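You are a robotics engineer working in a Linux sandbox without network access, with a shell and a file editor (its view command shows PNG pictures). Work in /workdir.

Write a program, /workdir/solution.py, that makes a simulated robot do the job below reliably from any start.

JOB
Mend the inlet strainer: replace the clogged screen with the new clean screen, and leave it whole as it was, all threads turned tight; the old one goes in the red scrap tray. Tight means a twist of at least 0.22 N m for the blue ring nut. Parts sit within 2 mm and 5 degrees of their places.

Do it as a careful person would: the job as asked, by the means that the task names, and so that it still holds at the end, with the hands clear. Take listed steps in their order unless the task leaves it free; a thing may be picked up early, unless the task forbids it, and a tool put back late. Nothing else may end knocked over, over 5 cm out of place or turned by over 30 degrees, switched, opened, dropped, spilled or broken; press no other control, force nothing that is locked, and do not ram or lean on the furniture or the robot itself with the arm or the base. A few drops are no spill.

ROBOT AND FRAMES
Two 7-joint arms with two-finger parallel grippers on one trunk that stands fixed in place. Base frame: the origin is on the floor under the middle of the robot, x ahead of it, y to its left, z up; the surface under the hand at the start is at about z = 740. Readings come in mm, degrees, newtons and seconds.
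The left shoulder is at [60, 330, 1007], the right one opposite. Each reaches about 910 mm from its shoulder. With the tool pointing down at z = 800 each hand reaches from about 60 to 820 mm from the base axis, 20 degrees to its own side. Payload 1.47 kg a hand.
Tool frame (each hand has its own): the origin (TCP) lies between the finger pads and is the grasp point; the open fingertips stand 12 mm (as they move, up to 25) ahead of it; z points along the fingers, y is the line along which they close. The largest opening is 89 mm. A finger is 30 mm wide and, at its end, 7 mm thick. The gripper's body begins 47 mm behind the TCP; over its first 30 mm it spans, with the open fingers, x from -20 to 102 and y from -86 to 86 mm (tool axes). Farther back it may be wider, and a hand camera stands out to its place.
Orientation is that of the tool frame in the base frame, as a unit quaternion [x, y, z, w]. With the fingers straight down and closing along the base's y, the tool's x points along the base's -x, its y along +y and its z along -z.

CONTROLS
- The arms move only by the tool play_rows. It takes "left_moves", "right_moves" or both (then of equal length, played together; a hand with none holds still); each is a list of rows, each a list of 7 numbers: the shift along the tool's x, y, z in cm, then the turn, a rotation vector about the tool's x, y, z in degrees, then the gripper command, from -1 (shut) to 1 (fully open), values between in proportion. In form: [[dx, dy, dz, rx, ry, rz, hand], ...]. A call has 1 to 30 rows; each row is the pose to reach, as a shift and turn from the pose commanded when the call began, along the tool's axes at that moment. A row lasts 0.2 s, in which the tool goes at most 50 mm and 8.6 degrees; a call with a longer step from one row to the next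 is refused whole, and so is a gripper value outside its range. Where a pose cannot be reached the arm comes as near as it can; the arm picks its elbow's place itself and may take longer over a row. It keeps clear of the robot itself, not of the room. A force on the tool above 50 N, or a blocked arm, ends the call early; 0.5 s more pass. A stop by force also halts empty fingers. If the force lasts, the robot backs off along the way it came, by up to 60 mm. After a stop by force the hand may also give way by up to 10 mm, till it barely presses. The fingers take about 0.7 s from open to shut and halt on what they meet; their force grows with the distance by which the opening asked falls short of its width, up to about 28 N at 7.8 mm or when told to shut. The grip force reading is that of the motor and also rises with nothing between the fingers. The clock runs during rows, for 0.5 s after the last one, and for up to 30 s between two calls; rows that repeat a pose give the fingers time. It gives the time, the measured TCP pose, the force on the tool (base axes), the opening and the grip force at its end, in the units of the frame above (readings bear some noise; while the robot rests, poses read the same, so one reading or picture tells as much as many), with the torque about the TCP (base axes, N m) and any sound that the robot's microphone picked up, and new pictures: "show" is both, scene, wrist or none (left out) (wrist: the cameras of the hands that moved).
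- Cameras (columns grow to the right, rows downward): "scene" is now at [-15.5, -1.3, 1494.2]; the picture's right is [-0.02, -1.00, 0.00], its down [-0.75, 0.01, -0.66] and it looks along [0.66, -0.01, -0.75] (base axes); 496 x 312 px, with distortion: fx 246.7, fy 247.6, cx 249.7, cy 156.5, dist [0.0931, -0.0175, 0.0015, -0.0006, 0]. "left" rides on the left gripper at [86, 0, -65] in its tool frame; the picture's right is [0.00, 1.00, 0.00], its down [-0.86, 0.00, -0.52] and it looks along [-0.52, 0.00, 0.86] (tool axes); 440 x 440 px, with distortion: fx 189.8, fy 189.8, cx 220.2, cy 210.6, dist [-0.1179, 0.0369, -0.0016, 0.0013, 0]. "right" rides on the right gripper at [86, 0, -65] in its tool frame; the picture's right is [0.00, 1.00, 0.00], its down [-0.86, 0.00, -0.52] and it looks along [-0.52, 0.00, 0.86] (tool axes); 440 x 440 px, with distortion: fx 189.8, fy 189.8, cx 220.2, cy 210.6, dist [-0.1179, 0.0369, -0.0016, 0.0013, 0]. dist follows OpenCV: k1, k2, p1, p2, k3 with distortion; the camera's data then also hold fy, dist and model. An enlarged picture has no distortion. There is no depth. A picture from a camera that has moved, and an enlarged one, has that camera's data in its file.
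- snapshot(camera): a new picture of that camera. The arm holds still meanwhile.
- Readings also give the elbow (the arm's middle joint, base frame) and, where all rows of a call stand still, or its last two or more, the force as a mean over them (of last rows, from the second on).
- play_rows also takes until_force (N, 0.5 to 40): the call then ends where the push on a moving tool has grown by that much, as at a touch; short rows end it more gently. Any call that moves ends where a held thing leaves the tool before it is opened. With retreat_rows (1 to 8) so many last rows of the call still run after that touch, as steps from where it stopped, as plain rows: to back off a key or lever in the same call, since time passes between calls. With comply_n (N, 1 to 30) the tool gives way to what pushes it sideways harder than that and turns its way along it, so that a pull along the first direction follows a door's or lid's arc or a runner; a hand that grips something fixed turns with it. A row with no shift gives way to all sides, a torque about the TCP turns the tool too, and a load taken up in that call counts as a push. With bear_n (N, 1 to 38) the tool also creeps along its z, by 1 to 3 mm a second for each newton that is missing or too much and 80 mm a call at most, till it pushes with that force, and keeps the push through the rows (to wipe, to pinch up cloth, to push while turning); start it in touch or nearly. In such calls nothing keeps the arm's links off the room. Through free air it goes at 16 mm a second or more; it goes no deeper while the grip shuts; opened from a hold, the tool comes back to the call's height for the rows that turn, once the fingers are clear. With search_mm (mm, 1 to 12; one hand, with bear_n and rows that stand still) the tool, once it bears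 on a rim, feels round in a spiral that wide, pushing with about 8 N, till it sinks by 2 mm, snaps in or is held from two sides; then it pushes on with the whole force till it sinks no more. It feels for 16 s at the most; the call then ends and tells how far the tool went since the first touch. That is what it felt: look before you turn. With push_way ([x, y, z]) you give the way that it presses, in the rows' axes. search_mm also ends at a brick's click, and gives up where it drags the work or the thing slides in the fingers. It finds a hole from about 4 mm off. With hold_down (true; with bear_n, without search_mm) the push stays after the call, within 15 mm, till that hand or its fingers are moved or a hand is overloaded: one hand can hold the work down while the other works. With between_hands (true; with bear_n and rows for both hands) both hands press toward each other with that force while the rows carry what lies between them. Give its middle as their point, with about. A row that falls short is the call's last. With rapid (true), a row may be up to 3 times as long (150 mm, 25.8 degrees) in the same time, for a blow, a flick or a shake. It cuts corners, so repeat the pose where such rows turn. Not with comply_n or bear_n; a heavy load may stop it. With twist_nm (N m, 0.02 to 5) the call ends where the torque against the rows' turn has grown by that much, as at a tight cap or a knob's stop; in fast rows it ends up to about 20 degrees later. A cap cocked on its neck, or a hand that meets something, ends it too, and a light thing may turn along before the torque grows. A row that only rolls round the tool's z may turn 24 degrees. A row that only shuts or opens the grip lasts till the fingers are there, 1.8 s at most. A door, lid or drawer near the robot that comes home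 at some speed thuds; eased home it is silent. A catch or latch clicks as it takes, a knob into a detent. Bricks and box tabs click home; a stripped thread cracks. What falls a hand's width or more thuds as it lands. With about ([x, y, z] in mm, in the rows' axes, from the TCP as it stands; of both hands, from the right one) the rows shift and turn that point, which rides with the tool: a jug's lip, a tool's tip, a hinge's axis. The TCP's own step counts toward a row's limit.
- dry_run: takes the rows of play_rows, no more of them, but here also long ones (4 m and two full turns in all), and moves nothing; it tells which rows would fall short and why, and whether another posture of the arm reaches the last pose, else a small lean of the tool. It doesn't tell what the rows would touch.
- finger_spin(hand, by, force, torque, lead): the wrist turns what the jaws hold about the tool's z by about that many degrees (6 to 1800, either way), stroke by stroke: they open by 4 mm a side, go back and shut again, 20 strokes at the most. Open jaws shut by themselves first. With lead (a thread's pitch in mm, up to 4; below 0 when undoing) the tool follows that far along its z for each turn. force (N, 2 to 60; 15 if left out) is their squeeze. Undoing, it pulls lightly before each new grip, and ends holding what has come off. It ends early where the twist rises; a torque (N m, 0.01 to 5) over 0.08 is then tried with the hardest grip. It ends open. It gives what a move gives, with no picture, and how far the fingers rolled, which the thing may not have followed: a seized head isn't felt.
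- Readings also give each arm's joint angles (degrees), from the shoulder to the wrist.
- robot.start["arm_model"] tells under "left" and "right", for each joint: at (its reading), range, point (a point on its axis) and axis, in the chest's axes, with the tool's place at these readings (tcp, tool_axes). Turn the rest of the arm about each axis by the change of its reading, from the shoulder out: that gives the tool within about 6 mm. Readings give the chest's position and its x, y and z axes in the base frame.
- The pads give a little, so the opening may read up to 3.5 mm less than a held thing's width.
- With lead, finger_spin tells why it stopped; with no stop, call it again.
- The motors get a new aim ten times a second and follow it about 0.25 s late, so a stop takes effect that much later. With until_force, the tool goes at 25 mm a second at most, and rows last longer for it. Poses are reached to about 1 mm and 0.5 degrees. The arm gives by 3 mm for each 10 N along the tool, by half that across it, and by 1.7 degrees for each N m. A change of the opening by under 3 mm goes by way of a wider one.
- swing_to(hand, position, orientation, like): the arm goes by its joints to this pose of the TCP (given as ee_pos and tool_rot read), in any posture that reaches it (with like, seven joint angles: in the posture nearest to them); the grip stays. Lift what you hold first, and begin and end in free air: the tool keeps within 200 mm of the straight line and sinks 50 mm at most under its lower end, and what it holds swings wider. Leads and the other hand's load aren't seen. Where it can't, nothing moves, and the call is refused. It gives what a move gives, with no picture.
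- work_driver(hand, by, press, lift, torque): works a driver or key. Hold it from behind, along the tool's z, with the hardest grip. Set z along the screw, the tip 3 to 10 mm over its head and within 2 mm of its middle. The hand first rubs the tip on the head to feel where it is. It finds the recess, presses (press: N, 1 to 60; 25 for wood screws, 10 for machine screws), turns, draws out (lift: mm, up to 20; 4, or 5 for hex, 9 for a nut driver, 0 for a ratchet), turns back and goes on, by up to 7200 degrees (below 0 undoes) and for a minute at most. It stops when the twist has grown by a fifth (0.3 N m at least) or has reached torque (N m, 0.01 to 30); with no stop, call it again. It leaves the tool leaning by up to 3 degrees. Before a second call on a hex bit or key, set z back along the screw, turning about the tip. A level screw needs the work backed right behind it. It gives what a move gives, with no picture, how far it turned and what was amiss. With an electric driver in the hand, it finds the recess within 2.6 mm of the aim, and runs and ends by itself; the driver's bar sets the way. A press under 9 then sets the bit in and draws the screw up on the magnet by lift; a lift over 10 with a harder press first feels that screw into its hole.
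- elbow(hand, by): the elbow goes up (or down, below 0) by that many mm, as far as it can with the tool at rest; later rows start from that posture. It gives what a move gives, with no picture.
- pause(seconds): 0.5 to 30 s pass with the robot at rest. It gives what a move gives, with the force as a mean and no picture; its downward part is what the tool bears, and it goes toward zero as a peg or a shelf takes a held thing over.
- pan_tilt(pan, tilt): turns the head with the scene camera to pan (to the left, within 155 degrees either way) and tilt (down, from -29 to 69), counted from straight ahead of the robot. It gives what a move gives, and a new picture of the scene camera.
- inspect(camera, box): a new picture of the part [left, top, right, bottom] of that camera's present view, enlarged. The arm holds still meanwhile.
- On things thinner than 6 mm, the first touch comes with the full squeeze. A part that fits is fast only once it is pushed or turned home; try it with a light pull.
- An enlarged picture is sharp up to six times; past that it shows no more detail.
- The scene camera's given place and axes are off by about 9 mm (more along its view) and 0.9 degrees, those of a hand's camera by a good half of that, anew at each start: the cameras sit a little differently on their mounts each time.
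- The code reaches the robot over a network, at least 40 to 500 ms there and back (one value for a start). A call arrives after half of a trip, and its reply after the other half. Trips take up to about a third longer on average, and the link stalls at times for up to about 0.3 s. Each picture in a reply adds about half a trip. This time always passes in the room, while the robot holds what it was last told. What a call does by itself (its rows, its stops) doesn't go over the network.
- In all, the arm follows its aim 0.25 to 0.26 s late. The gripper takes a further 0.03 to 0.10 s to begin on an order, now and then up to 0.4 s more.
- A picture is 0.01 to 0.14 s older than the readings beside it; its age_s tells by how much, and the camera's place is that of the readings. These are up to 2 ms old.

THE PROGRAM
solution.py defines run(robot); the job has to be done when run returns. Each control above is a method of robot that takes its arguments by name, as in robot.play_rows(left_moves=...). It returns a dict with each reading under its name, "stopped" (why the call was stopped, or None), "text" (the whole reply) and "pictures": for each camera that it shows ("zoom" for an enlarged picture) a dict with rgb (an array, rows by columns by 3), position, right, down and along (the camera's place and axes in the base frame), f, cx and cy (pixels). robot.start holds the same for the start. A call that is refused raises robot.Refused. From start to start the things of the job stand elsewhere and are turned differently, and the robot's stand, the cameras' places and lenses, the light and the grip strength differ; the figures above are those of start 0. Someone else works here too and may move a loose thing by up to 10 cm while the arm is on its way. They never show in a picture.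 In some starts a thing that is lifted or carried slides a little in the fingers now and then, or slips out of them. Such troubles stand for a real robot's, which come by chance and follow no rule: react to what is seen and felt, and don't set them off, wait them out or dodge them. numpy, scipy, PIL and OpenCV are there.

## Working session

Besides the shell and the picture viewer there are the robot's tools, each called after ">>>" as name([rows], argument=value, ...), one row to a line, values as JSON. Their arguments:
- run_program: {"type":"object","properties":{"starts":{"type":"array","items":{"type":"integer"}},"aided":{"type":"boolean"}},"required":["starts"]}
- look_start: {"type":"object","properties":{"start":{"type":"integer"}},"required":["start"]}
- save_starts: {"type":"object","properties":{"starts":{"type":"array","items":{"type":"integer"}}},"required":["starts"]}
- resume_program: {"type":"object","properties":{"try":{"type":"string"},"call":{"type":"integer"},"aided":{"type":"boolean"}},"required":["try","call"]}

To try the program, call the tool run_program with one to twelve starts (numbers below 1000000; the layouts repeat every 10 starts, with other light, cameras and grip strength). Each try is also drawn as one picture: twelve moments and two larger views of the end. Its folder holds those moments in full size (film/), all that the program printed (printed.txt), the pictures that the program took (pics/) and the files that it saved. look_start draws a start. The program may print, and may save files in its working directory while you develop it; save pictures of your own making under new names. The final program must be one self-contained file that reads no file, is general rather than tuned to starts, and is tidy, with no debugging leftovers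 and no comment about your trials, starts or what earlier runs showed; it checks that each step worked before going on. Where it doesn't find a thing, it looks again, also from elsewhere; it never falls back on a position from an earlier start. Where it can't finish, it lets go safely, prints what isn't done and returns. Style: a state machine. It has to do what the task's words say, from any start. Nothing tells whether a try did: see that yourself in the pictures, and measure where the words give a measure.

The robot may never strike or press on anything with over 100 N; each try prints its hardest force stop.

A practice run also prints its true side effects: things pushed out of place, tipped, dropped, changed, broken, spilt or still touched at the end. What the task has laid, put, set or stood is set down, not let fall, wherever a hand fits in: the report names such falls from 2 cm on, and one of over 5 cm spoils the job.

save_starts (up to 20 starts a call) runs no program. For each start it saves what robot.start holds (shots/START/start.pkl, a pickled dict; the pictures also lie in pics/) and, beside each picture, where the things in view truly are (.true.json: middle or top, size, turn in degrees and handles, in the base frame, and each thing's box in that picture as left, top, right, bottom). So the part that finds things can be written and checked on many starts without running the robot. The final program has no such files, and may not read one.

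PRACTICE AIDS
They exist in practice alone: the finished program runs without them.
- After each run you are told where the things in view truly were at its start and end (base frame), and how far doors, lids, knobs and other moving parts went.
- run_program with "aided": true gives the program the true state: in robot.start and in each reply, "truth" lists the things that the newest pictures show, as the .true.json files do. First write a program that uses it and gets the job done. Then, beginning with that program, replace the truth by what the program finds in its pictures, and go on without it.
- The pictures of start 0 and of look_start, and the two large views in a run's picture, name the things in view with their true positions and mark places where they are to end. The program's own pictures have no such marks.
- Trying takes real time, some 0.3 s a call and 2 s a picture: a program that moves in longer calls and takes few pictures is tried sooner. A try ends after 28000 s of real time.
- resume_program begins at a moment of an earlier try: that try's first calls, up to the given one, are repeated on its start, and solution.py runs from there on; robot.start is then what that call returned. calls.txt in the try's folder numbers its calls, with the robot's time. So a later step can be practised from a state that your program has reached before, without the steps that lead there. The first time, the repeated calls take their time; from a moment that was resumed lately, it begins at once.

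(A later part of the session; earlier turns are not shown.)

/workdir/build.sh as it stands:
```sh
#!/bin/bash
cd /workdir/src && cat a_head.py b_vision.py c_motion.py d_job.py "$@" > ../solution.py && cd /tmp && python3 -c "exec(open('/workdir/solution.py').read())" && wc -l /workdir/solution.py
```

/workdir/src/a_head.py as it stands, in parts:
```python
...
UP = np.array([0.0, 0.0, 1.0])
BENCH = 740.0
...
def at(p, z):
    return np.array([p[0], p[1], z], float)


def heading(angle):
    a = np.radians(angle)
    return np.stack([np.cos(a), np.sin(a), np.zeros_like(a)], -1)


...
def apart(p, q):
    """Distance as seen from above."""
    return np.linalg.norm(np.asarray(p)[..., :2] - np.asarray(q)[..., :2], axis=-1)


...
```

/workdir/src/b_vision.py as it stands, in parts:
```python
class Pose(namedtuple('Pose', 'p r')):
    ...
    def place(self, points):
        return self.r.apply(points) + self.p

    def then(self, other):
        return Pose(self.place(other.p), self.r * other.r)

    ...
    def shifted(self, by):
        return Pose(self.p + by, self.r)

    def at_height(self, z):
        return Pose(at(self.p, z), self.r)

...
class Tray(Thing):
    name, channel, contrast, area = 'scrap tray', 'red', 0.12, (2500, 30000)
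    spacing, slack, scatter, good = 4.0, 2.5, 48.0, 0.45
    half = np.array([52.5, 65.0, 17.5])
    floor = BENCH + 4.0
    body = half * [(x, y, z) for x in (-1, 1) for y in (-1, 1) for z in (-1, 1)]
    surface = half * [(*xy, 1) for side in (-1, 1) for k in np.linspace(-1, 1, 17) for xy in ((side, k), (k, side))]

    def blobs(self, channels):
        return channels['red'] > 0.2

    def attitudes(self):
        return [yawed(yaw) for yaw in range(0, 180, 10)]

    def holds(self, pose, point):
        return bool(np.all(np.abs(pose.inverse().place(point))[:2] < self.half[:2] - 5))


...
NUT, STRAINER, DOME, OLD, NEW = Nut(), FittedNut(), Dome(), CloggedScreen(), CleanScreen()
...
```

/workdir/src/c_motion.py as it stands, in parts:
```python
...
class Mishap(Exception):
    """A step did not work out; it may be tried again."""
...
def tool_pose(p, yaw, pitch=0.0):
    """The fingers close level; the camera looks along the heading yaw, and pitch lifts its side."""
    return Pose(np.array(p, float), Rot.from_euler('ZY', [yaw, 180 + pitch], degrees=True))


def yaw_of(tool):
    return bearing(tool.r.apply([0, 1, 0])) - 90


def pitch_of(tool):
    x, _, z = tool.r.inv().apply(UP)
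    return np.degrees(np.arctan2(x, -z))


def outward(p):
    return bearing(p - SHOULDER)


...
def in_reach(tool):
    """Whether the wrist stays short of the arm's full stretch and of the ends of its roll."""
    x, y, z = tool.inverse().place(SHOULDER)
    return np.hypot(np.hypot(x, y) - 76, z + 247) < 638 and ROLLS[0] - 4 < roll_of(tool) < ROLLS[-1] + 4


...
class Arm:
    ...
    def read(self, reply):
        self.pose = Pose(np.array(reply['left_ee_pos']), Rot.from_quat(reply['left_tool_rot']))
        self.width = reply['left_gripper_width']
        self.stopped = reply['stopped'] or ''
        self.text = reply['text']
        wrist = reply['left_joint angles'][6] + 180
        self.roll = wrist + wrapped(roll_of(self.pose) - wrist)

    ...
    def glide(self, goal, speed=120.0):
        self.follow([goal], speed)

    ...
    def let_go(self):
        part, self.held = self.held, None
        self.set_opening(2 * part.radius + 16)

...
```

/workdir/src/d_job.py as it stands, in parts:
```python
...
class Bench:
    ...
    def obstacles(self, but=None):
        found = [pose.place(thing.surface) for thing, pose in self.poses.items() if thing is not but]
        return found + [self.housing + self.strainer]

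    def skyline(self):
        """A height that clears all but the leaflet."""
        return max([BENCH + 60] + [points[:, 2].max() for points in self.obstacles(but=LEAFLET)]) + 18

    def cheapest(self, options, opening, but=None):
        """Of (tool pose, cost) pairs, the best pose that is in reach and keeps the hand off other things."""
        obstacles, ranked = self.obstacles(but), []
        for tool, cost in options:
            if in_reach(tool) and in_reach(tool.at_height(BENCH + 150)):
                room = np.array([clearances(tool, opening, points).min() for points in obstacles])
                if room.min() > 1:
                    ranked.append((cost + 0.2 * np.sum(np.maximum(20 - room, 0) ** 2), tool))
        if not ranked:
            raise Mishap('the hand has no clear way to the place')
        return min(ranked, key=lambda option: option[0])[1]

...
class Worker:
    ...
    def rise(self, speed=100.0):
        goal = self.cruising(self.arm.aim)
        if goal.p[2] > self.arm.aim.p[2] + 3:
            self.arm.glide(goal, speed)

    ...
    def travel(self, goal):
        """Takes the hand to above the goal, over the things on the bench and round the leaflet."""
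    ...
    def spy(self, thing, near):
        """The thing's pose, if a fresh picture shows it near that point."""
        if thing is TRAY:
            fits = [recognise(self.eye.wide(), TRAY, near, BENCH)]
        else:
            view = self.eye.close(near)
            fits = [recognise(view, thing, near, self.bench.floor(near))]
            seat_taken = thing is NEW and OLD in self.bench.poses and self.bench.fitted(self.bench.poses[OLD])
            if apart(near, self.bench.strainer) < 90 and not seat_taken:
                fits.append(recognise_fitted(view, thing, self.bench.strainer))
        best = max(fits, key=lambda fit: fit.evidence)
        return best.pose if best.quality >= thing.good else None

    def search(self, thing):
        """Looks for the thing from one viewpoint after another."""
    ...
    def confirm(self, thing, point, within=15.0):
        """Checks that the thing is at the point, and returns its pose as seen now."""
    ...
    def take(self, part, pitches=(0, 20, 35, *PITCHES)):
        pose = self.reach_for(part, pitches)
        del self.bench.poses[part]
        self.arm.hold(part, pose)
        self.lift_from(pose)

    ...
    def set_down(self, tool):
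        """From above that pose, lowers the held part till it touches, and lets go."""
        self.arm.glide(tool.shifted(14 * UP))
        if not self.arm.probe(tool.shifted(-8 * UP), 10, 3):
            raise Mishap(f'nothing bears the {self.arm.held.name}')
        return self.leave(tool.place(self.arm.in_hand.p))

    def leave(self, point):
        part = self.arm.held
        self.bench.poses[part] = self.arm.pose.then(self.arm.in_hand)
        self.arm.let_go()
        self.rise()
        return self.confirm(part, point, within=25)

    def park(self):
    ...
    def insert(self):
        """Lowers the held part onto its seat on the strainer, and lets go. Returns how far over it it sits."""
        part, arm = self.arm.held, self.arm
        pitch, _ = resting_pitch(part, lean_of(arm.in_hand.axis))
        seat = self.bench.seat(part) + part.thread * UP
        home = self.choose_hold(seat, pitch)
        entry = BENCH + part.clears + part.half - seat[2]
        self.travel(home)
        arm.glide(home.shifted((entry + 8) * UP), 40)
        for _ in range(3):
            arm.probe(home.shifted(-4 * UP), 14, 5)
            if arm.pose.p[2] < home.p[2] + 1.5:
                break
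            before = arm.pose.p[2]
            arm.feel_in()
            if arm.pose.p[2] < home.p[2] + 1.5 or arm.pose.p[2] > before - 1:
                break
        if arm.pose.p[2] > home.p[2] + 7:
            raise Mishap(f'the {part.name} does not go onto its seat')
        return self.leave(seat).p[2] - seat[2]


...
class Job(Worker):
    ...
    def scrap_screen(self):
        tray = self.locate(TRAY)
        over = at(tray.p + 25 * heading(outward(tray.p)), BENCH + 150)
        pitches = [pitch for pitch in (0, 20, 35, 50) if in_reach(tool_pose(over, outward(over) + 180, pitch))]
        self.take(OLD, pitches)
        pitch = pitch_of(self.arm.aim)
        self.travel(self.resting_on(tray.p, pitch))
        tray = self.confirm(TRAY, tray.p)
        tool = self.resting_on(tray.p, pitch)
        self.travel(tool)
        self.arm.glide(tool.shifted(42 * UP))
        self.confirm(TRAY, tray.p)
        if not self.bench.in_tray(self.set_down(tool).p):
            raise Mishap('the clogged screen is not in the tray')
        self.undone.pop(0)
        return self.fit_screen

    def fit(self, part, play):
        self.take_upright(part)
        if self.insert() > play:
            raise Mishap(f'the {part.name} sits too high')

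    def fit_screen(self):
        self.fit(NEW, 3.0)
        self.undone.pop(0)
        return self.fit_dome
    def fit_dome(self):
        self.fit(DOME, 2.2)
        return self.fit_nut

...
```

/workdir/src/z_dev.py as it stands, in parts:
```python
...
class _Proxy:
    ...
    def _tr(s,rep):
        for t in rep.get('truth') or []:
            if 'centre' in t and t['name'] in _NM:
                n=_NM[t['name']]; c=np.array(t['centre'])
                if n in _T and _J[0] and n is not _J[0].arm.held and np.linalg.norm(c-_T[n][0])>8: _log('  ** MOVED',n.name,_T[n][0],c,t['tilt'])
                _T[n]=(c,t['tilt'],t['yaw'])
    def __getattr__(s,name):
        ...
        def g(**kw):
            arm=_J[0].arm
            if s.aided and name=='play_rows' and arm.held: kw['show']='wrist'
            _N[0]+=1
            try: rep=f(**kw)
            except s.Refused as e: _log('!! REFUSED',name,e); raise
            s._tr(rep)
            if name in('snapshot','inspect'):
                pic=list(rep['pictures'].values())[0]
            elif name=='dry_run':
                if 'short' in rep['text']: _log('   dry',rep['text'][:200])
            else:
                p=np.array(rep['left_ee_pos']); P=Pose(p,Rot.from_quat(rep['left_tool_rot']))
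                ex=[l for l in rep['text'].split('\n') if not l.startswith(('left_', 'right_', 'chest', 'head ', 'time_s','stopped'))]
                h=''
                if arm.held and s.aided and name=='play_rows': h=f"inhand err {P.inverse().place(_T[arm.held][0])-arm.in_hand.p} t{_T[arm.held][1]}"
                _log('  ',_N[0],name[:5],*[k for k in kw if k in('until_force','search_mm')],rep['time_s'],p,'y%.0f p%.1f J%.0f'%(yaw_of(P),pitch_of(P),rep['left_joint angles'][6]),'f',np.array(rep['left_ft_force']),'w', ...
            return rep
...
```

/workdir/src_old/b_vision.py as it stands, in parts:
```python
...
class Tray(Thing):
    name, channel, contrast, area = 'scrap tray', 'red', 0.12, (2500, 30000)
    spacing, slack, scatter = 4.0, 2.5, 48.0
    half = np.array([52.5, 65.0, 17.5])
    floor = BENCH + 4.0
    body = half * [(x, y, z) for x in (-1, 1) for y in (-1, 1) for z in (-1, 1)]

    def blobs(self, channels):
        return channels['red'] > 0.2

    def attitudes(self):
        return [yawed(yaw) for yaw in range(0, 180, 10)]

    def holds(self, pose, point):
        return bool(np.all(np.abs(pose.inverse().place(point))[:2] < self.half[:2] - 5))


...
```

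```bash
cd /workdir && cut -c1-190 runs/011_start1/log.txt; grep -E '!!|\*\*|END' runs/011_start7/log.txt; wc -l src/*
```

```text
== make_room
   1 swing 1.8 [ 413.4  208.1 1089.9] y0 p0.0 J-156 f [ 0.4  0.2 -0.2] w 88.9   
== find_strainer
   2 swing 3.3 [479.9 119.9 999.6] y-2 p0.0 J-155 f [-0.9 -0.7  0.1] w 88.9   
   5 play_ 6.5 [479.6 119.7 999.6] y-1 p-29.7 J-135 f [-0.7 -0.2 -0.3] w 88.9   ["left joints allow a turn about the tool's z of: [40.0, -360.0]"]
  strainer [602.1 117.4 740. ] [1.0] leaf [718.1 261.4 740. ] [ 0.  0. -9.]
== measure_strainer
   9 play_ 10.1 [602.3 117.6 923.8] y3 p0.2 J-155 f [-0.5  0.4 -0.4] w 88.9   ["left joints allow a turn about the tool's z of: [20.0, -360.0]"]
   12 play_ 12.2 [602.3 117.4 888.4] y3 p0.1 J-155 f [-0.4 -0.2  0. ] w 88.9   ["left joints allow a turn about the tool's z of: [20.0, -360.0]"]
   15 play_ 17.5 [602.2 117.6 888.5] y89 p0.0 J-73 f [-0.4 -0.8 -0.7] w 88.9   ["left joints allow a turn about the tool's z of: [110.0, -280.0]"]
   18 play_ 22.7 [602.6 117.2 888.5] y-186 p0.2 J7 f [-0.2  0.  -0.2] w 88.9   ["left joints allow a turn about the tool's z of: [190.0, -190.0]"]
  strainer [599.9 110.  740. ] [-6.4  0.  -2.7]
== find_supplies
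   22 play_ 30.6 [469.8 111.  964.7] y8 p-0.1 J-144 f [ 0.2  0.4 -0.2] w 88.9   ["left joints allow a turn about the tool's z of: [30.0, -310.0]"]
   23 play_ 32.5 [460.4 110.1 969.9] y-4 p-0.1 J-155 f [0.5 0.1 0.4] w 88.9   ["left joints allow a turn about the tool's z of: [20.0, -330.0]"]
  spy scrap tray [765.  -46.1 765. ] -> (array([770.1, -97.9, 757.5]), 0) q [0.47] err [ 10.1 -14.9   0.5]
  spy clean screen [567.9  23.5 775. ] -> (array([560.4,  27.3, 765. ]), 0) q [0.99] err [-0.6  0.3  0. ]
== remove_nut
   29 play_ 38.1 [599.9 109.8 886.9] y53 p-0.1 J-110 f [ 0.3 -0.3  0.4] w 82.0   ["left joints allow a turn about the tool's z of: [70.0, -310.0]"]
  spy ring nut [599.9 110.  787. ] -> (array([599.9, 109.9, 786.4]), 0) q [0.21, 1.0] err [-0.1 -0.1 -0.6]
   31 play_ 40.6 [600.5 109.8 815.5] y53 p0.0 J-111 f [ 0.1  0.1 -0.7] w 82.0   ["left joints allow a turn about the tool's z of: [100.0, -310.0]"]
  spy ring nut [599.9 109.9 786.4] -> (array([600.3, 110. , 786.4]), 0) q [0.32, 1.0] err [ 0.3 -0.  -0.6]
   33 play_ until_force 43.2 [600.  110.  802.4] y53 p-0.1 J-111 f [ 0.9 -0.1  0.8] w 82.0   ["left joints allow a turn about the tool's z of: [100.0, -310.0]"]
  ** MOVED ring nut [600. 110. 787.] [600. 110. 798.] 0
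   34 finge 101.4 [599.9 110.5 814.1] y-16 p-0.1 J166 f [ 0.5 -0.4 -0.8] w 57.2  it has come off its thread and is still held ['fingers rolled: -831.0', 'strokes: 6']
   35 play_ 102.4 [599.9 110.5 814. ] y-16 p-0.1 J166 f [-0.2  0.6 -0.5] w 57.2   ["left joints allow a turn about the tool's z of: [360.0, -20.0]"]
   36 play_ 105.5 [599.9 110.6 887.6] y-16 p-0.1 J169 f [ 0.2 -1.  -1. ] w 57.2 inhand err [ 0.3 -0.5  0.2] t0  ["left joints allow a turn about the tool's z of: [360.0, -20.0]"]
   38 play_ 108.6 [558.6 310.2 887.7] y-27 p-0.1 J143 f [ 0.5 -0.2 -0.3] w 57.2 inhand err [ 0.1 -0.  -0.7] t0  ["left joints allow a turn about the tool's z of: [330.0, -60.0]"]
   39 play_ 110.9 [560.1 310.9 779.4] y-27 p-0.1 J133 f [-0.3 -0.2 -0.6] w 57.2 inhand err [ 0.7  0.  -0. ] t0  ["left joints allow a turn about the tool's z of: [360.0, -60.0]"]
   40 play_ until_force 113.9 [560.  310.  765.3] y-27 p-0.2 J132 f [-0.5  0.5  1.1] w 57.2 inhand err [ 0.6 -0.  -0.1] t0 stopped in row 11 (left hand): TOUCH;  ["left joints allow a turn a
   41 play_ 115.2 [559.9 309.9 765.3] y-27 p-0.1 J132 f [-0.1  0.3  0.5] w 73.5   ["left joints allow a turn about the tool's z of: [360.0, -60.0]"]
   42 play_ 117.8 [559.4 309.5 886.9] y-27 p-0.2 J143 f [ 0.7 -0.8 -0.5] w 73.5   ["left joints allow a turn about the tool's z of: [330.0, -60.0]"]
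  spy ring nut [559.9 310.  749. ] -> (array([560. , 309.7, 749. ]), 0) q [1.0] err [-0.  -0.3  0. ]
== remove_dome
   45 play_ 121.2 [599.3 109.9 886.8] y-47 p0.4 J141 f [-0.6 -0.1  0.3] w 61.7   ["left joints allow a turn about the tool's z of: [340.0, -50.0]"]
  spy dome [599.9 110.  815. ] -> (array([600.7, 110.1, 814.3]), 0) q [0.4, 0.98] err [ 0.7  0.1 -0.7]
   47 play_ 123.3 [599.4 110.6 869.9] y-47 p0.4 J141 f [ 0.2  0.2 -0.7] w 61.7   ["left joints allow a turn about the tool's z of: [340.0, -50.0]"]
  spy dome [600.7 110.1 814.3] -> (array([600.6, 110.1, 814.2]), 0) q [0.41, 0.94] err [ 0.6  0.1 -0.8]
   49 play_ until_force 127.5 [599.6 110.1 821.4] y-47 p0.3 J138 f [-0.4 -0.5  0.1] w 61.7   ["left joints allow a turn about the tool's z of: [360.0, -50.0]"]
   50 play_ 129.4 [599.5 110.2 821.4] y-47 p0.4 J138 f [-0.6  0.5  0.6] w 36.9   ["left joints allow a turn about the tool's z of: [360.0, -50.0]"]
   51 play_ 132.3 [599.6 109.9 890.7] y-47 p0.3 J141 f [-0.4  0.4  0. ] w 36.9 inhand err [ 0.6  0.4 -0.5] t0  ["left joints allow a turn about the tool's z of: [340.0, -50.0]"]
   53 play_ 135.4 [419.   -8.9 889.6] y-69 p0.5 J149 f [-0.5 -0.5  0.2] w 36.9 inhand err [ 0.7 -0.  -0.6] t0  ["left joints allow a turn about the tool's z of: [330.0, -30.0]"]
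   54 play_ 137.7 [419.   -9.  790.2] y-69 p0.5 J142 f [-0.5  0.2 -1.4] w 36.9 inhand err [ 0.8 -0.  -1. ] t0  ["left joints allow a turn about the tool's z of: [360.0, -60.0]"]
   55 play_ until_force 140.7 [420.2  -9.6 775.5] y-69 p0.4 J140 f [ 0.6 -0.4  0.5] w 36.9 inhand err [ 0.5 -0.3 -0.7] t0 stopped in row 10 (left hand): TOUCH;  ["left joints allow a turn ab
   56 play_ 141.9 [419.7  -8.8 775.5] y-69 p0.6 J140 f [-0.2 -0.2  0.1] w 53.9   ["left joints allow a turn about the tool's z of: [360.0, -60.0]"]
   57 play_ 144.3 [419.7  -9.2 879.2] y-69 p0.6 J148 f [ 0.1 -0.3  0.3] w 53.9   ["left joints allow a turn about the tool's z of: [330.0, -30.0]"]
  spy dome [419.9 -10.  769. ] -> (array([419.8,  -8.9, 769. ]), 0) q [1.0] err [-0.2  0.1  0. ]
== scrap_screen
   60 play_ 148.4 [599.9 111.7 881.6] y-87 p49.9 J121 f [-0.2 -0.3  0.3] w 48.0   ["left joints allow a turn about the tool's z of: [310.0, -70.0]"]
  spy clogged screen [599.9 110.  811. ] -> (array([600. , 110.5, 814.2]), 0) q [0.32, 1.0] err [0.  0.5 3.2]
   62 play_ 150.3 [599.9 109.6 871.1] y-87 p49.9 J122 f [-0.3 -0.9  0.3] w 48.0   ["left joints allow a turn about the tool's z of: [310.0, -70.0]"]
  spy clogged screen [600.  110.5 814.2] -> (array([599.7, 110.2, 813.6]), 0) q [0.3, 1.0] err [-0.3  0.2  2.6]
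   64 play_ until_force 154.3 [599.9 110.  825.7] y-87 p49.9 J124 f [0.1 1.3 0. ] w 48.0   ["left joints allow a turn about the tool's z of: [310.0, -70.0]"]
   65 play_ 155.7 [600.  110.  825.9] y-87 p49.9 J124 f [ 0.7 -0.4  0.2] w 26.5   ["left joints allow a turn about the tool's z of: [310.0, -70.0]"]
   66 play_ 157.6 [599.9 110.5 854.8] y-87 p49.9 J122 f [-0.9  0.4 -0.8] w 26.5 inhand err [-2.3  0.   1. ] t0  ["left joints allow a turn about the tool's z of: [310.0, -70.0]"]
   68 play_ 163.4 [770.  -97.3 854.8] y-196 p50.0 J53 f [-0.7  0.5  0.3] w 26.5 inhand err [-2.1 -0.3  1.4] t0  ["left joints allow a turn about the tool's z of: [240.0, -180.0]"]
  spy scrap tray [770.1 -97.9 757.5] -> None q [0.43]
!! MISHAP the scrap tray is not where it should be
== recover
   70 pause 166.3 [770.  -97.3 854.7] y-196 p50.0 J53 f [ 0.1  0.4 -0.3] w 26.5   
   72 play_ 170.5 [439.3 150.2 856.4] y-190 p50.0 J67 f [ 0.8 -0.3  0.4] w 26.5 inhand err [-2.6  0.2  1.6] t0  ["left joints allow a turn about the tool's z of: [300.0, -170.0]"]
   73 play_ 172.6 [439.6 150.4 790.7] y-190 p50.0 J72 f [-0.1  0.1 -0.4] w 26.5 inhand err [-2.3  0.5  1. ] t0  ["left joints allow a turn about the tool's z of: [300.0, -230.0]"]
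   74 play_ until_force 175.2 [439.7 150.  780.2] y-190 p50.0 J72 f [0.  0.  0.5] w 26.5 inhand err [-2.1 -0.   1.9] t0 stopped in row 9 (left hand): TOUCH; t ["left joints allow a turn abou
   75 play_ 176.5 [439.6 149.1 780.3] y-190 p50.0 J72 f [-0.3  1.  -0.2] w 43.0   ["left joints allow a turn about the tool's z of: [300.0, -230.0]"]
   76 play_ 178.4 [439.5 149.4 845. ] y-190 p49.9 J66 f [ 0.  -0.1 -0.8] w 43.0   ["left joints allow a turn about the tool's z of: [300.0, -170.0]"]
  spy clogged screen [439.9 150.  765. ] -> (array([440.1, 150.4, 765. ]), 0) q [1.0] err [0.1 0.4 0. ]
== scrap_screen
  spy scrap tray [753.  -80.4 765. ] -> (array([760.5, -88.8, 757.5]), 0) q [0.61] err [ 0.5 -5.8  0.5]
   81 play_ 181.6 [439.6 150.5 846. ] y-190 p50.0 J66 f [-0.4  0.1  0.1] w 47.9   ["left joints allow a turn about the tool's z of: [300.0, -170.0]"]
  spy clogged screen [440.1 150.4 765. ] -> (array([439.8, 150.5, 765. ]), 0) q [1.0] err [-0.2  0.5  0. ]
   83 play_ 183.6 [440.2 150.2 822.4] y-190 p50.0 J67 f [ 1.2  0.2 -0.2] w 47.9   ["left joints allow a turn about the tool's z of: [300.0, -160.0]"]
  spy clogged screen [439.8 150.5 765. ] -> (array([440.2, 150.2, 765. ]), 180) q [1.0] err [0.2 0.2 0. ]
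   85 play_ until_force 187.6 [440.3 150.5 778.6] y-190 p50.0 J71 f [ 0.5  0.4 -0.9] w 47.9   ["left joints allow a turn about the tool's z of: [300.0, -230.0]"]
   86 play_ 188.9 [440.3 150.5 778.8] y-190 p50.0 J71 f [ 0.4  0.1 -0.5] w 26.6   ["left joints allow a turn about the tool's z of: [300.0, -230.0]"]
   87 play_ 190.9 [440.6 149.9 857.2] y-190 p49.9 J65 f [-0.2 -1.1  0.2] w 26.6 inhand err [ 0.1  0.  -0.8] t0  ["left joints allow a turn about the tool's z of: [300.0, -170.0]"]
   89 play_ 195.5 [761.1 -88.9 856.4] y-216 p49.9 J32 f [ 0.   0.3 -0.2] w 26.6 inhand err [ 0.4  0.1 -0.2] t0  ["left joints allow a turn about the tool's z of: [210.0, -230.0]"]
  spy scrap tray [760.5 -88.8 757.5] -> (array([760.3, -83.5, 757.5]), 0) q [0.56] err [ 0.3 -0.5  0.5]
!! MISHAP the hand has no clear way to the place
== recover
   91 pause 198.5 [761.1 -88.8 856.3] y-216 p49.9 J32 f [-0.5  0.1  0.8] w 26.6   
   93 play_ 202.7 [439.7 149.6 856.9] y-210 p50.0 J22 f [-0.4 -0.1 -0.9] w 26.6 inhand err [-0.5  0.  -0.5] t0  ["left joints allow a turn about the tool's z of: [260.0, -170.0]"]
   94 play_ 205.4 [441.  149.8 793.6] y-210 p50.0 J30 f [-0.7  0.1 -0.2] w 26.6 inhand err [-0.4  0.4 -0.8] t0  ["left joints allow a turn about the tool's z of: [260.0, -290.0]"]
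   95 play_ until_force 208.4 [440.4 149.7 778.7] y-211 p49.9 J31 f [0.3 0.9 1. ] w 26.6 inhand err [-0.2 -0.  -0.3] t0 stopped in row 11 (left hand): TOUCH;  ["left joints allow a turn abou
   96 play_ 210.5 [439.4 149.7 777.9] y-210 p49.8 J31 f [-0.3 -1.3 -0.5] w 42.7   ["left joints allow a turn about the tool's z of: [270.0, -290.0]"]
   97 play_ 212.5 [438.8 150.1 844.8] y-210 p49.8 J24 f [ 0.8 -0.3  0.2] w 42.7   ["left joints allow a turn about the tool's z of: [260.0, -170.0]"]
  spy clogged screen [439.9 150.  765. ] -> (array([440.2, 150. , 765. ]), 0) q [1.0] err [ 0.2 -0.   0. ]
== scrap_screen
   100 play_ 215.4 [440.9 150.8 847.2] y-210 p35.0 J39 f [-0.2 -0.2 -0.2] w 47.8   ["left joints allow a turn about the tool's z of: [270.0, -140.0]"]
  spy clogged screen [440.2 150.  765. ] -> (array([440.4, 149.8, 765. ]), 180) q [1.0] err [ 0.4 -0.2  0. ]
   102 play_ 217.8 [440.2 149.9 822.8] y-210 p35.0 J40 f [-0.1  0.1  0.8] w 47.8   ["left joints allow a turn about the tool's z of: [270.0, -160.0]"]
  spy clogged screen [440.4 149.8 765. ] -> (array([440.5, 149.9, 765. ]), 180) q [1.0] err [ 0.5 -0.1  0. ]
   104 play_ until_force 221.8 [441.9 149.7 778. ] y-211 p35.1 J42 f [-0.5  0.2  0.4] w 47.8   ["left joints allow a turn about the tool's z of: [270.0, -290.0]"]
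   105 play_ 223.2 [441.6 149.9 777.8] y-210 p34.9 J42 f [0.  0.2 0.6] w 25.9   ["left joints allow a turn about the tool's z of: [270.0, -290.0]"]
   106 play_ 225.1 [441.2 150.  855.3] y-210 p35.0 J56 f [-0.3  1.  -0.5] w 25.9 inhand err [-0.2 -0.3 -0.8] t0  ["left joints allow a turn about the tool's z of: [260.0, -130.0]"]
   108 play_ 230.1 [762.  -83.  856.1] y-215 p35.2 J14 f [ 0.2  0.6 -0.5] w 25.9 inhand err [-0.6 -0.3 -0.1] t0  ["left joints allow a turn about the tool's z of: [190.0, -200.0]"]
  spy scrap tray [760.3 -83.5 757.5] -> (array([760.4, -83.5, 757.5]), 0) q [0.73] err [ 0.4 -0.5  0.5]
   111 play_ 232.4 [761.6 -83.3 856.6] y-216 p35.2 J13 f [0.8 0.2 0.2] w 25.9 inhand err [ 0.3  0.  -0. ] t0  ["left joints allow a turn about the tool's z of: [190.0, -200.0]"]
   112 play_ 234.1 [762.1 -84.3 824.2] y-216 p35.2 J13 f [0.3 0.  0.2] w 25.9 inhand err [-0.9 -0.5 -0.1] t0  ["left joints allow a turn about the tool's z of: [190.0, -200.0]"]
  spy scrap tray [760.4 -83.5 757.5] -> (array([760.4, -83.3, 757.5]), 0) q [0.65] err [ 0.4 -0.3  0.5]
   114 play_ 236.3 [761.  -83.3 796.4] y-216 p35.2 J14 f [-0.2 -0.2  0.3] w 25.9 inhand err [-0.4  0.3  0.4] t0  ["left joints allow a turn about the tool's z of: [200.0, -200.0]"]
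   115 play_ until_force 239.5 [761.4 -83.9 782. ] y-216 p35.2 J14 f [-1.2  0.6  0.1] w 25.9 inhand err [-0.8  0.  -0.3] t0 stopped in row 11 (left hand): TOUCH;  ["left joints allow a turn 
   116 play_ 240.8 [761.4 -83.8 781.9] y-216 p35.2 J14 f [ 0.   0.6 -0.1] w 43.0   ["left joints allow a turn about the tool's z of: [200.0, -200.0]"]
   117 play_ 242.7 [761.5 -83.8 846.7] y-216 p35.2 J12 f [ 1.   0.6 -1.4] w 43.0   ["left joints allow a turn about the tool's z of: [190.0, -200.0]"]
  spy clogged screen [760.4 -83.5 769. ] -> (array([761.3, -83.1, 769. ]), 180) q [0.99] err [ 1.3 -0.1  0. ]
== fit_screen
   120 play_ 248.2 [559.6  26.5 843.6] y64 p0.1 J-60 f [-0.7 -0.2  0.7] w 47.9   ["left joints allow a turn about the tool's z of: [120.0, -260.0]"]
  spy clean screen [560.4  27.3 765. ] -> (array([561.3,  27.2, 765. ]), 0) q [0.96] err [0.3 0.2 0. ]
   122 play_ 250.4 [560.1  25.8 818.1] y64 p0.1 J-59 f [-0.2  0.5  0.3] w 47.9   ["left joints allow a turn about the tool's z of: [120.0, -290.0]"]
  spy clean screen [561.3  27.2 765. ] -> (array([561.2,  26.6, 765. ]), 0) q [0.94] err [ 0.2 -0.4  0. ]
   124 play_ until_force 254.3 [561.   25.8 778.8] y64 p0.1 J-57 f [ 0.3  0.5 -0.4] w 47.9   ["left joints allow a turn about the tool's z of: [130.0, -290.0]"]
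   125 play_ 255.6 [561.1  25.7 778.7] y64 p0.1 J-57 f [ 0.8  0.5 -0.3] w 26.0   ["left joints allow a turn about the tool's z of: [130.0, -290.0]"]
   126 play_ 257.6 [560.7  25.5 856.4] y64 p0.1 J-60 f [-0.5  0.5  0.7] w 26.0 inhand err [-0.6  0.4 -1.3] t0  ["left joints allow a turn about the tool's z of: [120.0, -260.0]"]
   128 play_ 259.8 [598.1 109.3 857.3] y73 p0.0 J-61 f [-0.1 -0.4 -0.2] w 26.0 inhand err [-1.  -0.3 -0.4] t0  ["left joints allow a turn about the tool's z of: [120.0, -260.0]"]
   129 play_ 261.5 [599.5 109.  842.3] y73 p0.1 J-60 f [-0.2  0.7 -0.8] w 26.0 inhand err [-0.3 -0.2 -0.4] t0  ["left joints allow a turn about the tool's z of: [120.0, -260.0]"]
   130 play_ until_force 264.5 [599.7 109.3 823.7] y73 p0.1 J-59 f [1.  0.7 0.6] w 26.0 inhand err [ 0.1 -0.1 -1. ] t0 stopped in row 10 (left hand): TOUCH;  ["left joints allow a turn about
   131 play_ 265.8 [599.7 109.2 823.7] y73 p0.1 J-59 f [-0.4  0.7  0.2] w 43.4   ["left joints allow a turn about the tool's z of: [120.0, -290.0]"]
   132 play_ 267.5 [600.3 109.5 878.5] y73 p0.1 J-62 f [ 0.  -0.1  0. ] w 43.4   ["left joints allow a turn about the tool's z of: [120.0, -260.0]"]
  spy clean screen [599.9 110.  811. ] -> (array([600.1, 110.2, 811.6]), 0) q [0.49, 0.97] err [0.1 0.2 0.6]
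== fit_dome
   135 play_ 271.0 [419.6  -9.7 879. ] y52 p-0.3 J-60 f [ 0.6  0.3 -0.3] w 61.9   ["left joints allow a turn about the tool's z of: [130.0, -250.0]"]
  spy dome [419.8  -8.9 769. ] -> (array([419. ,  -8.9, 769. ]), 0) q [1.0] err [-1.   0.1  0. ]
   137 play_ 273.4 [418.1  -9.  824.7] y52 p-0.2 J-57 f [-0.3 -1.1  0. ] w 61.9   ["left joints allow a turn about the tool's z of: [130.0, -260.0]"]
  spy dome [419.   -8.9 769. ] -> (array([419.2,  -9. , 769. ]), 0) q [1.0] err [-0.8 -0.   0. ]
   139 play_ until_force 277.7 [418.3  -8.  775.8] y52 p-0.2 J-52 f [ 0.8 -0.4 -0.1] w 61.9   ["left joints allow a turn about the tool's z of: [130.0, -300.0]"]
   140 play_ 279.5 [418.3  -8.  776. ] y52 p-0.2 J-52 f [ 0.2 -0.2  0.2] w 37.0   ["left joints allow a turn about the tool's z of: [130.0, -300.0]"]
   141 play_ 281.9 [418.7  -8.7 891.6] y52 p-0.0 J-62 f [ 0.   0.8 -0.2] w 37.0 inhand err [-0.2 -0.5 -0.4] t0  ["left joints allow a turn about the tool's z of: [130.0, -250.0]"]
   143 play_ 284.9 [600.9 109.9 889.9] y73 p-0.2 J-63 f [-0.2  0.3  0. ] w 37.0 inhand err [-0.3 -0.1 -0.1] t0  ["left joints allow a turn about the tool's z of: [120.0, -260.0]"]
   144 play_ 286.5 [600.1 109.5 880.5] y73 p-0.3 J-62 f [-0.2 -0.4 -0.4] w 37.0 inhand err [-0.7  0.2 -0.5] t0  ["left joints allow a turn about the tool's z of: [120.0, -260.0]"]
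   145 play_ until_force 292.2 [600.1 110.1 822. ] y73 p-0.3 J-60 f [0.6 1.7 0.4] w 37.0 inhand err [-0.1  0.1  0. ] t0 stopped in row 24 (left hand): TOUCH;  ["left joints allow a turn abou
   146 play_ 293.5 [600.1 110.1 822. ] y73 p-0.3 J-60 f [-0.1  0.  -0.6] w 54.0   ["left joints allow a turn about the tool's z of: [120.0, -290.0]"]
   147 play_ 295.5 [600.5 110.8 887.3] y73 p-0.2 J-63 f [-0.2  0.2  0.1] w 54.0   ["left joints allow a turn about the tool's z of: [120.0, -260.0]"]
  spy dome [599.9 110.  815. ] -> (array([600.3, 110.4, 815. ]), 0) q [0.47, 0.93] err [ 0.3  0.4 -0. ]
== fit_nut
   150 play_ 299.0 [560.3 308.7 887.2] y-268 p-0.0 J-67 f [ 0.7  0.  -0.3] w 81.8   ["left joints allow a turn about the tool's z of: [130.0, -250.0]"]
  spy ring nut [560.  309.7 749. ] -> (array([559.6, 309.9, 749. ]), 0) q [0.99] err [-0.4 -0.1  0. ]
   152 play_ 301.9 [559.3 310.5 778.3] y-268 p-0.0 J-59 f [-0.1 -0.1 -0.1] w 81.8   ["left joints allow a turn about the tool's z of: [130.0, -300.0]"]
  spy ring nut [559.6 309.9 749. ] -> (array([560.2, 309.6, 749. ]), 0) q [1.0] err [ 0.2 -0.4  0. ]
   154 play_ until_force 304.4 [560.7 309.2 764.5] y-268 p-0.0 J-58 f [ 0.9 -0.1  0. ] w 81.8   ["left joints allow a turn about the tool's z of: [130.0, -300.0]"]
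   155 play_ 306.3 [560.6 309.2 764.6] y-268 p-0.0 J-58 f [-0.5 -0.1 -1. ] w 58.1   ["left joints allow a turn about the tool's z of: [130.0, -300.0]"]
   156 play_ 308.9 [560.8 308.9 887.4] y-268 p-0.0 J-67 f [-0.5  0.  -0.4] w 58.1 inhand err [ 0.3  0.8 -0.2] t0  ["left joints allow a turn about the tool's z of: [130.0, -250.0]"]
   158 play_ 311.9 [599.3 109.5 886.5] y73 p-0.1 J-62 f [-0.3  0.3  0.5] w 58.1 inhand err [ 0.1  0.4 -0.1] t0  ["left joints allow a turn about the tool's z of: [120.0, -260.0]"]
   159 play_ 313.6 [599.7 109.3 876.4] y73 p-0.1 J-62 f [-0.8 -0.3 -0.3] w 58.1 inhand err [-0.3 -0.1 -0.2] t0  ["left joints allow a turn about the tool's z of: [120.0, -260.0]"]
   160 play_ until_force 319.6 [599.8 109.5 808.6] y73 p-0.1 J-60 f [0.1 1.1 0. ] w 58.1 inhand err [-0.1 -0.1  0. ] t0 stopped in row 26 (left hand): TOUCH;  ["left joints allow a turn abou
   161 play_ 320.9 [599.8 109.5 808.6] y73 p-0.1 J-60 f [0.  0.2 0.2] w 74.6   ["left joints allow a turn about the tool's z of: [120.0, -290.0]"]
   162 play_ 322.8 [599.  109.1 887.6] y73 p-0.2 J-63 f [ 0.2 -0.1  0.1] w 74.6   ["left joints allow a turn about the tool's z of: [120.0, -260.0]"]
  spy ring nut [599.9 110.  793. ] -> (array([599.8, 110. , 792.5]), 0) q [0.28, 1.0] err [-0.2 -0.  -0.5]
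== tighten
   165 play_ 325.0 [599.6 110.1 887.1] y73 p0.2 J-63 f [ 0.2 -1.  -1.7] w 82.2   ["left joints allow a turn about the tool's z of: [120.0, -260.0]"]
  spy ring nut [599.8 110.  792.5] -> (array([599.7, 109.8, 792.2]), 0) q [0.28, 1.0] err [-0.3 -0.2 -0.8]
   167 play_ 327.4 [600.  111.2 820.9] y73 p0.2 J-60 f [-0.8  0.5 -0.7] w 82.2   ["left joints allow a turn about the tool's z of: [120.0, -290.0]"]
  spy ring nut [599.7 109.8 792.2] -> (array([600.1, 110.3, 792.1]), 0) q [0.38, 1.0] err [ 0.1  0.3 -0.9]
   169 play_ until_force 330.0 [600.2 110.1 807.4] y73 p0.1 J-60 f [-1.2  0.9 -0.8] w 82.2   ["left joints allow a turn about the tool's z of: [120.0, -290.0]"]
   170 finge 389.4 [600.4 109.7 803. ] y-230 p-0.1 J-18 f [0.6 0.  0.1] w 72.5  the twist at the wrist rose to the torque asked for ['fingers rolled: 720.0', 'strokes: 7']
   171 play_ 390.6 [600.4 109.7 803. ] y-230 p-0.1 J-18 f [ 0.3 -0.4  0. ] w 81.1   ["left joints allow a turn about the tool's z of: [180.0, -230.0]"]
   172 play_ 392.7 [600.2 109.3 887. ] y-230 p0.0 J-20 f [-0.2 -0.4  0.5] w 81.6   ["left joints allow a turn about the tool's z of: [180.0, -210.0]"]
  spy ring nut [599.9 110.  787. ] -> (array([599.9, 110. , 787.1]), 0) q [0.27, 1.0] err [-0.1 -0.   0.1]
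== withdraw
   175 play_ 396.0 [ 479.7  120.3 1000.2] y-234 p0.2 J-28 f [0.3 0.1 0.3] w 81.6   ["left joints allow a turn about the tool's z of: [140.0, -200.0]"]
END [] cpu 10
  ** MOVED ring nut [600. 110. 787.] [600. 110. 797.] 0
END [] cpu 7
   52 src/a_head.py
  429 src/b_vision.py
  215 src/c_motion.py
  464 src/d_job.py
   65 src/z_dev.py
 1225 total
```

```bash
cd /workdir && python3 - <<'E'
s=open('src/b_vision.py').read()
s=s.replace("spacing, slack, scatter, good = 4.0, 2.5, 48.0, 0.45","spacing, slack, scatter = 4.0, 2.5, 48.0")
open('src/b_vision.py','w').write(s)
s=open('src/d_job.py').read()
s=s.replace('''        return best.pose if best.quality >= thing.good else None''','''        in_sight = 0.55 if self.arm.held else 1.0
        return best.pose if best.quality >= thing.good * in_sight else None''')
s=s.replace("obstacles, ranked = self.obstacles(but), []","obstacles, aloft, ranked = self.obstacles(but), self.skyline() + 36, []").replace("in_reach(tool.at_height(BENCH + 150))","in_reach(tool.at_height(aloft))")
s=s.replace('''        over = at(tray.p + 25 * heading(outward(tray.p)), BENCH + 150)
        pitches = [pitch for pitch in (0, 20, 35, 50) if in_reach(tool_pose(over, outward(over) + 180, pitch))]
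        self.take(OLD, pitches)''','''        over = at(tray.p + 20 * heading(outward(tray.p)), BENCH + 120)
        self.take(OLD, [pitch for pitch in (0, 20) if in_reach(tool_pose(over, outward(over) + 180, pitch))] + [35])''')
s=s.replace('''        return self.leave(tool.place(self.arm.in_hand.p))

    def leave(self, point):
        part = self.arm.held
        self.bench.poses[part] = self.arm.pose.then(self.arm.in_hand)
        self.arm.let_go()
        self.rise()
        return self.confirm(part, point, within=25)
''','''        self.leave()
        return self.confirm(part, self.bench.poses[part].p, within=25)

    def leave(self):
        self.bench.poses[self.arm.held] = self.arm.pose.then(self.arm.in_hand)
        self.arm.let_go()
        self.rise()
''').replace('''        self.arm.glide(tool.shifted(14 * UP))''','''        part = self.arm.held
        self.arm.glide(tool.shifted(14 * UP))''').replace("nothing bears the {self.arm.held.name}","nothing bears the {part.name}")
s=s.replace("        return self.leave(seat).p[2] - seat[2]\n","        self.leave()\n").replace(", and lets go. Returns how far over it it sits.",", and lets go.")
s=s.replace('''        if self.insert() > play:
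            raise Mishap(f'the {part.name} sits too high')
''','''        self.insert()
        seat = self.bench.seat(part) + part.thread * UP
        if abs(pitch_of(self.arm.aim)) > 5:
            self.travel(tool_pose(seat, yaw_of(self.arm.aim)))
        self.confirm(part, seat, within=play)
''').replace("self.fit(DOME, 2.2)","self.fit(DOME, 2.5)")
open('src/d_job.py','w').write(s)
s=open('src/z_dev.py').read()
s=s.replace("('left_', 'right_',","('left', 'right',").replace("np.linalg.norm(c-_T[n][0])>8:","apart(c,_T[n][0])>4:")
open('src/z_dev.py','w').write(s)
E
cat > sumr.sh <<'E'
#!/bin/bash
cd /workdir; n=${1:-$(ls runs | tail -1 | cut -c1-3)}
for d in runs/${n}_*; do echo "# ${d#runs/}"; grep -E '!!|\*\*|search_mm|heard|END \[.+\] ' $d/log.txt | cut -c1-${2:-200}
python3 - $d/log.txt <<'P'
import re,sys,numpy as np
last=None
for l in open(sys.argv[1]):
    m=re.search(r'inhand err \[(.*?)\] t(\d+)',l)
    if l.startswith('=='): st=l[3:-1]; last=None
    if m:
        e=np.array(m[1].split(),float)
        if (np.abs(e).max()>2.3 or int(m[2])>2) and (last is None or np.abs(e-last).max()>2): print('  SLIDE',st,l.split()[0],e,m[2]); last=e
P
done
E
chmod +x sumr.sh; ./build.sh z_dev.py
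```

```text
1228 /workdir/solution.py
```

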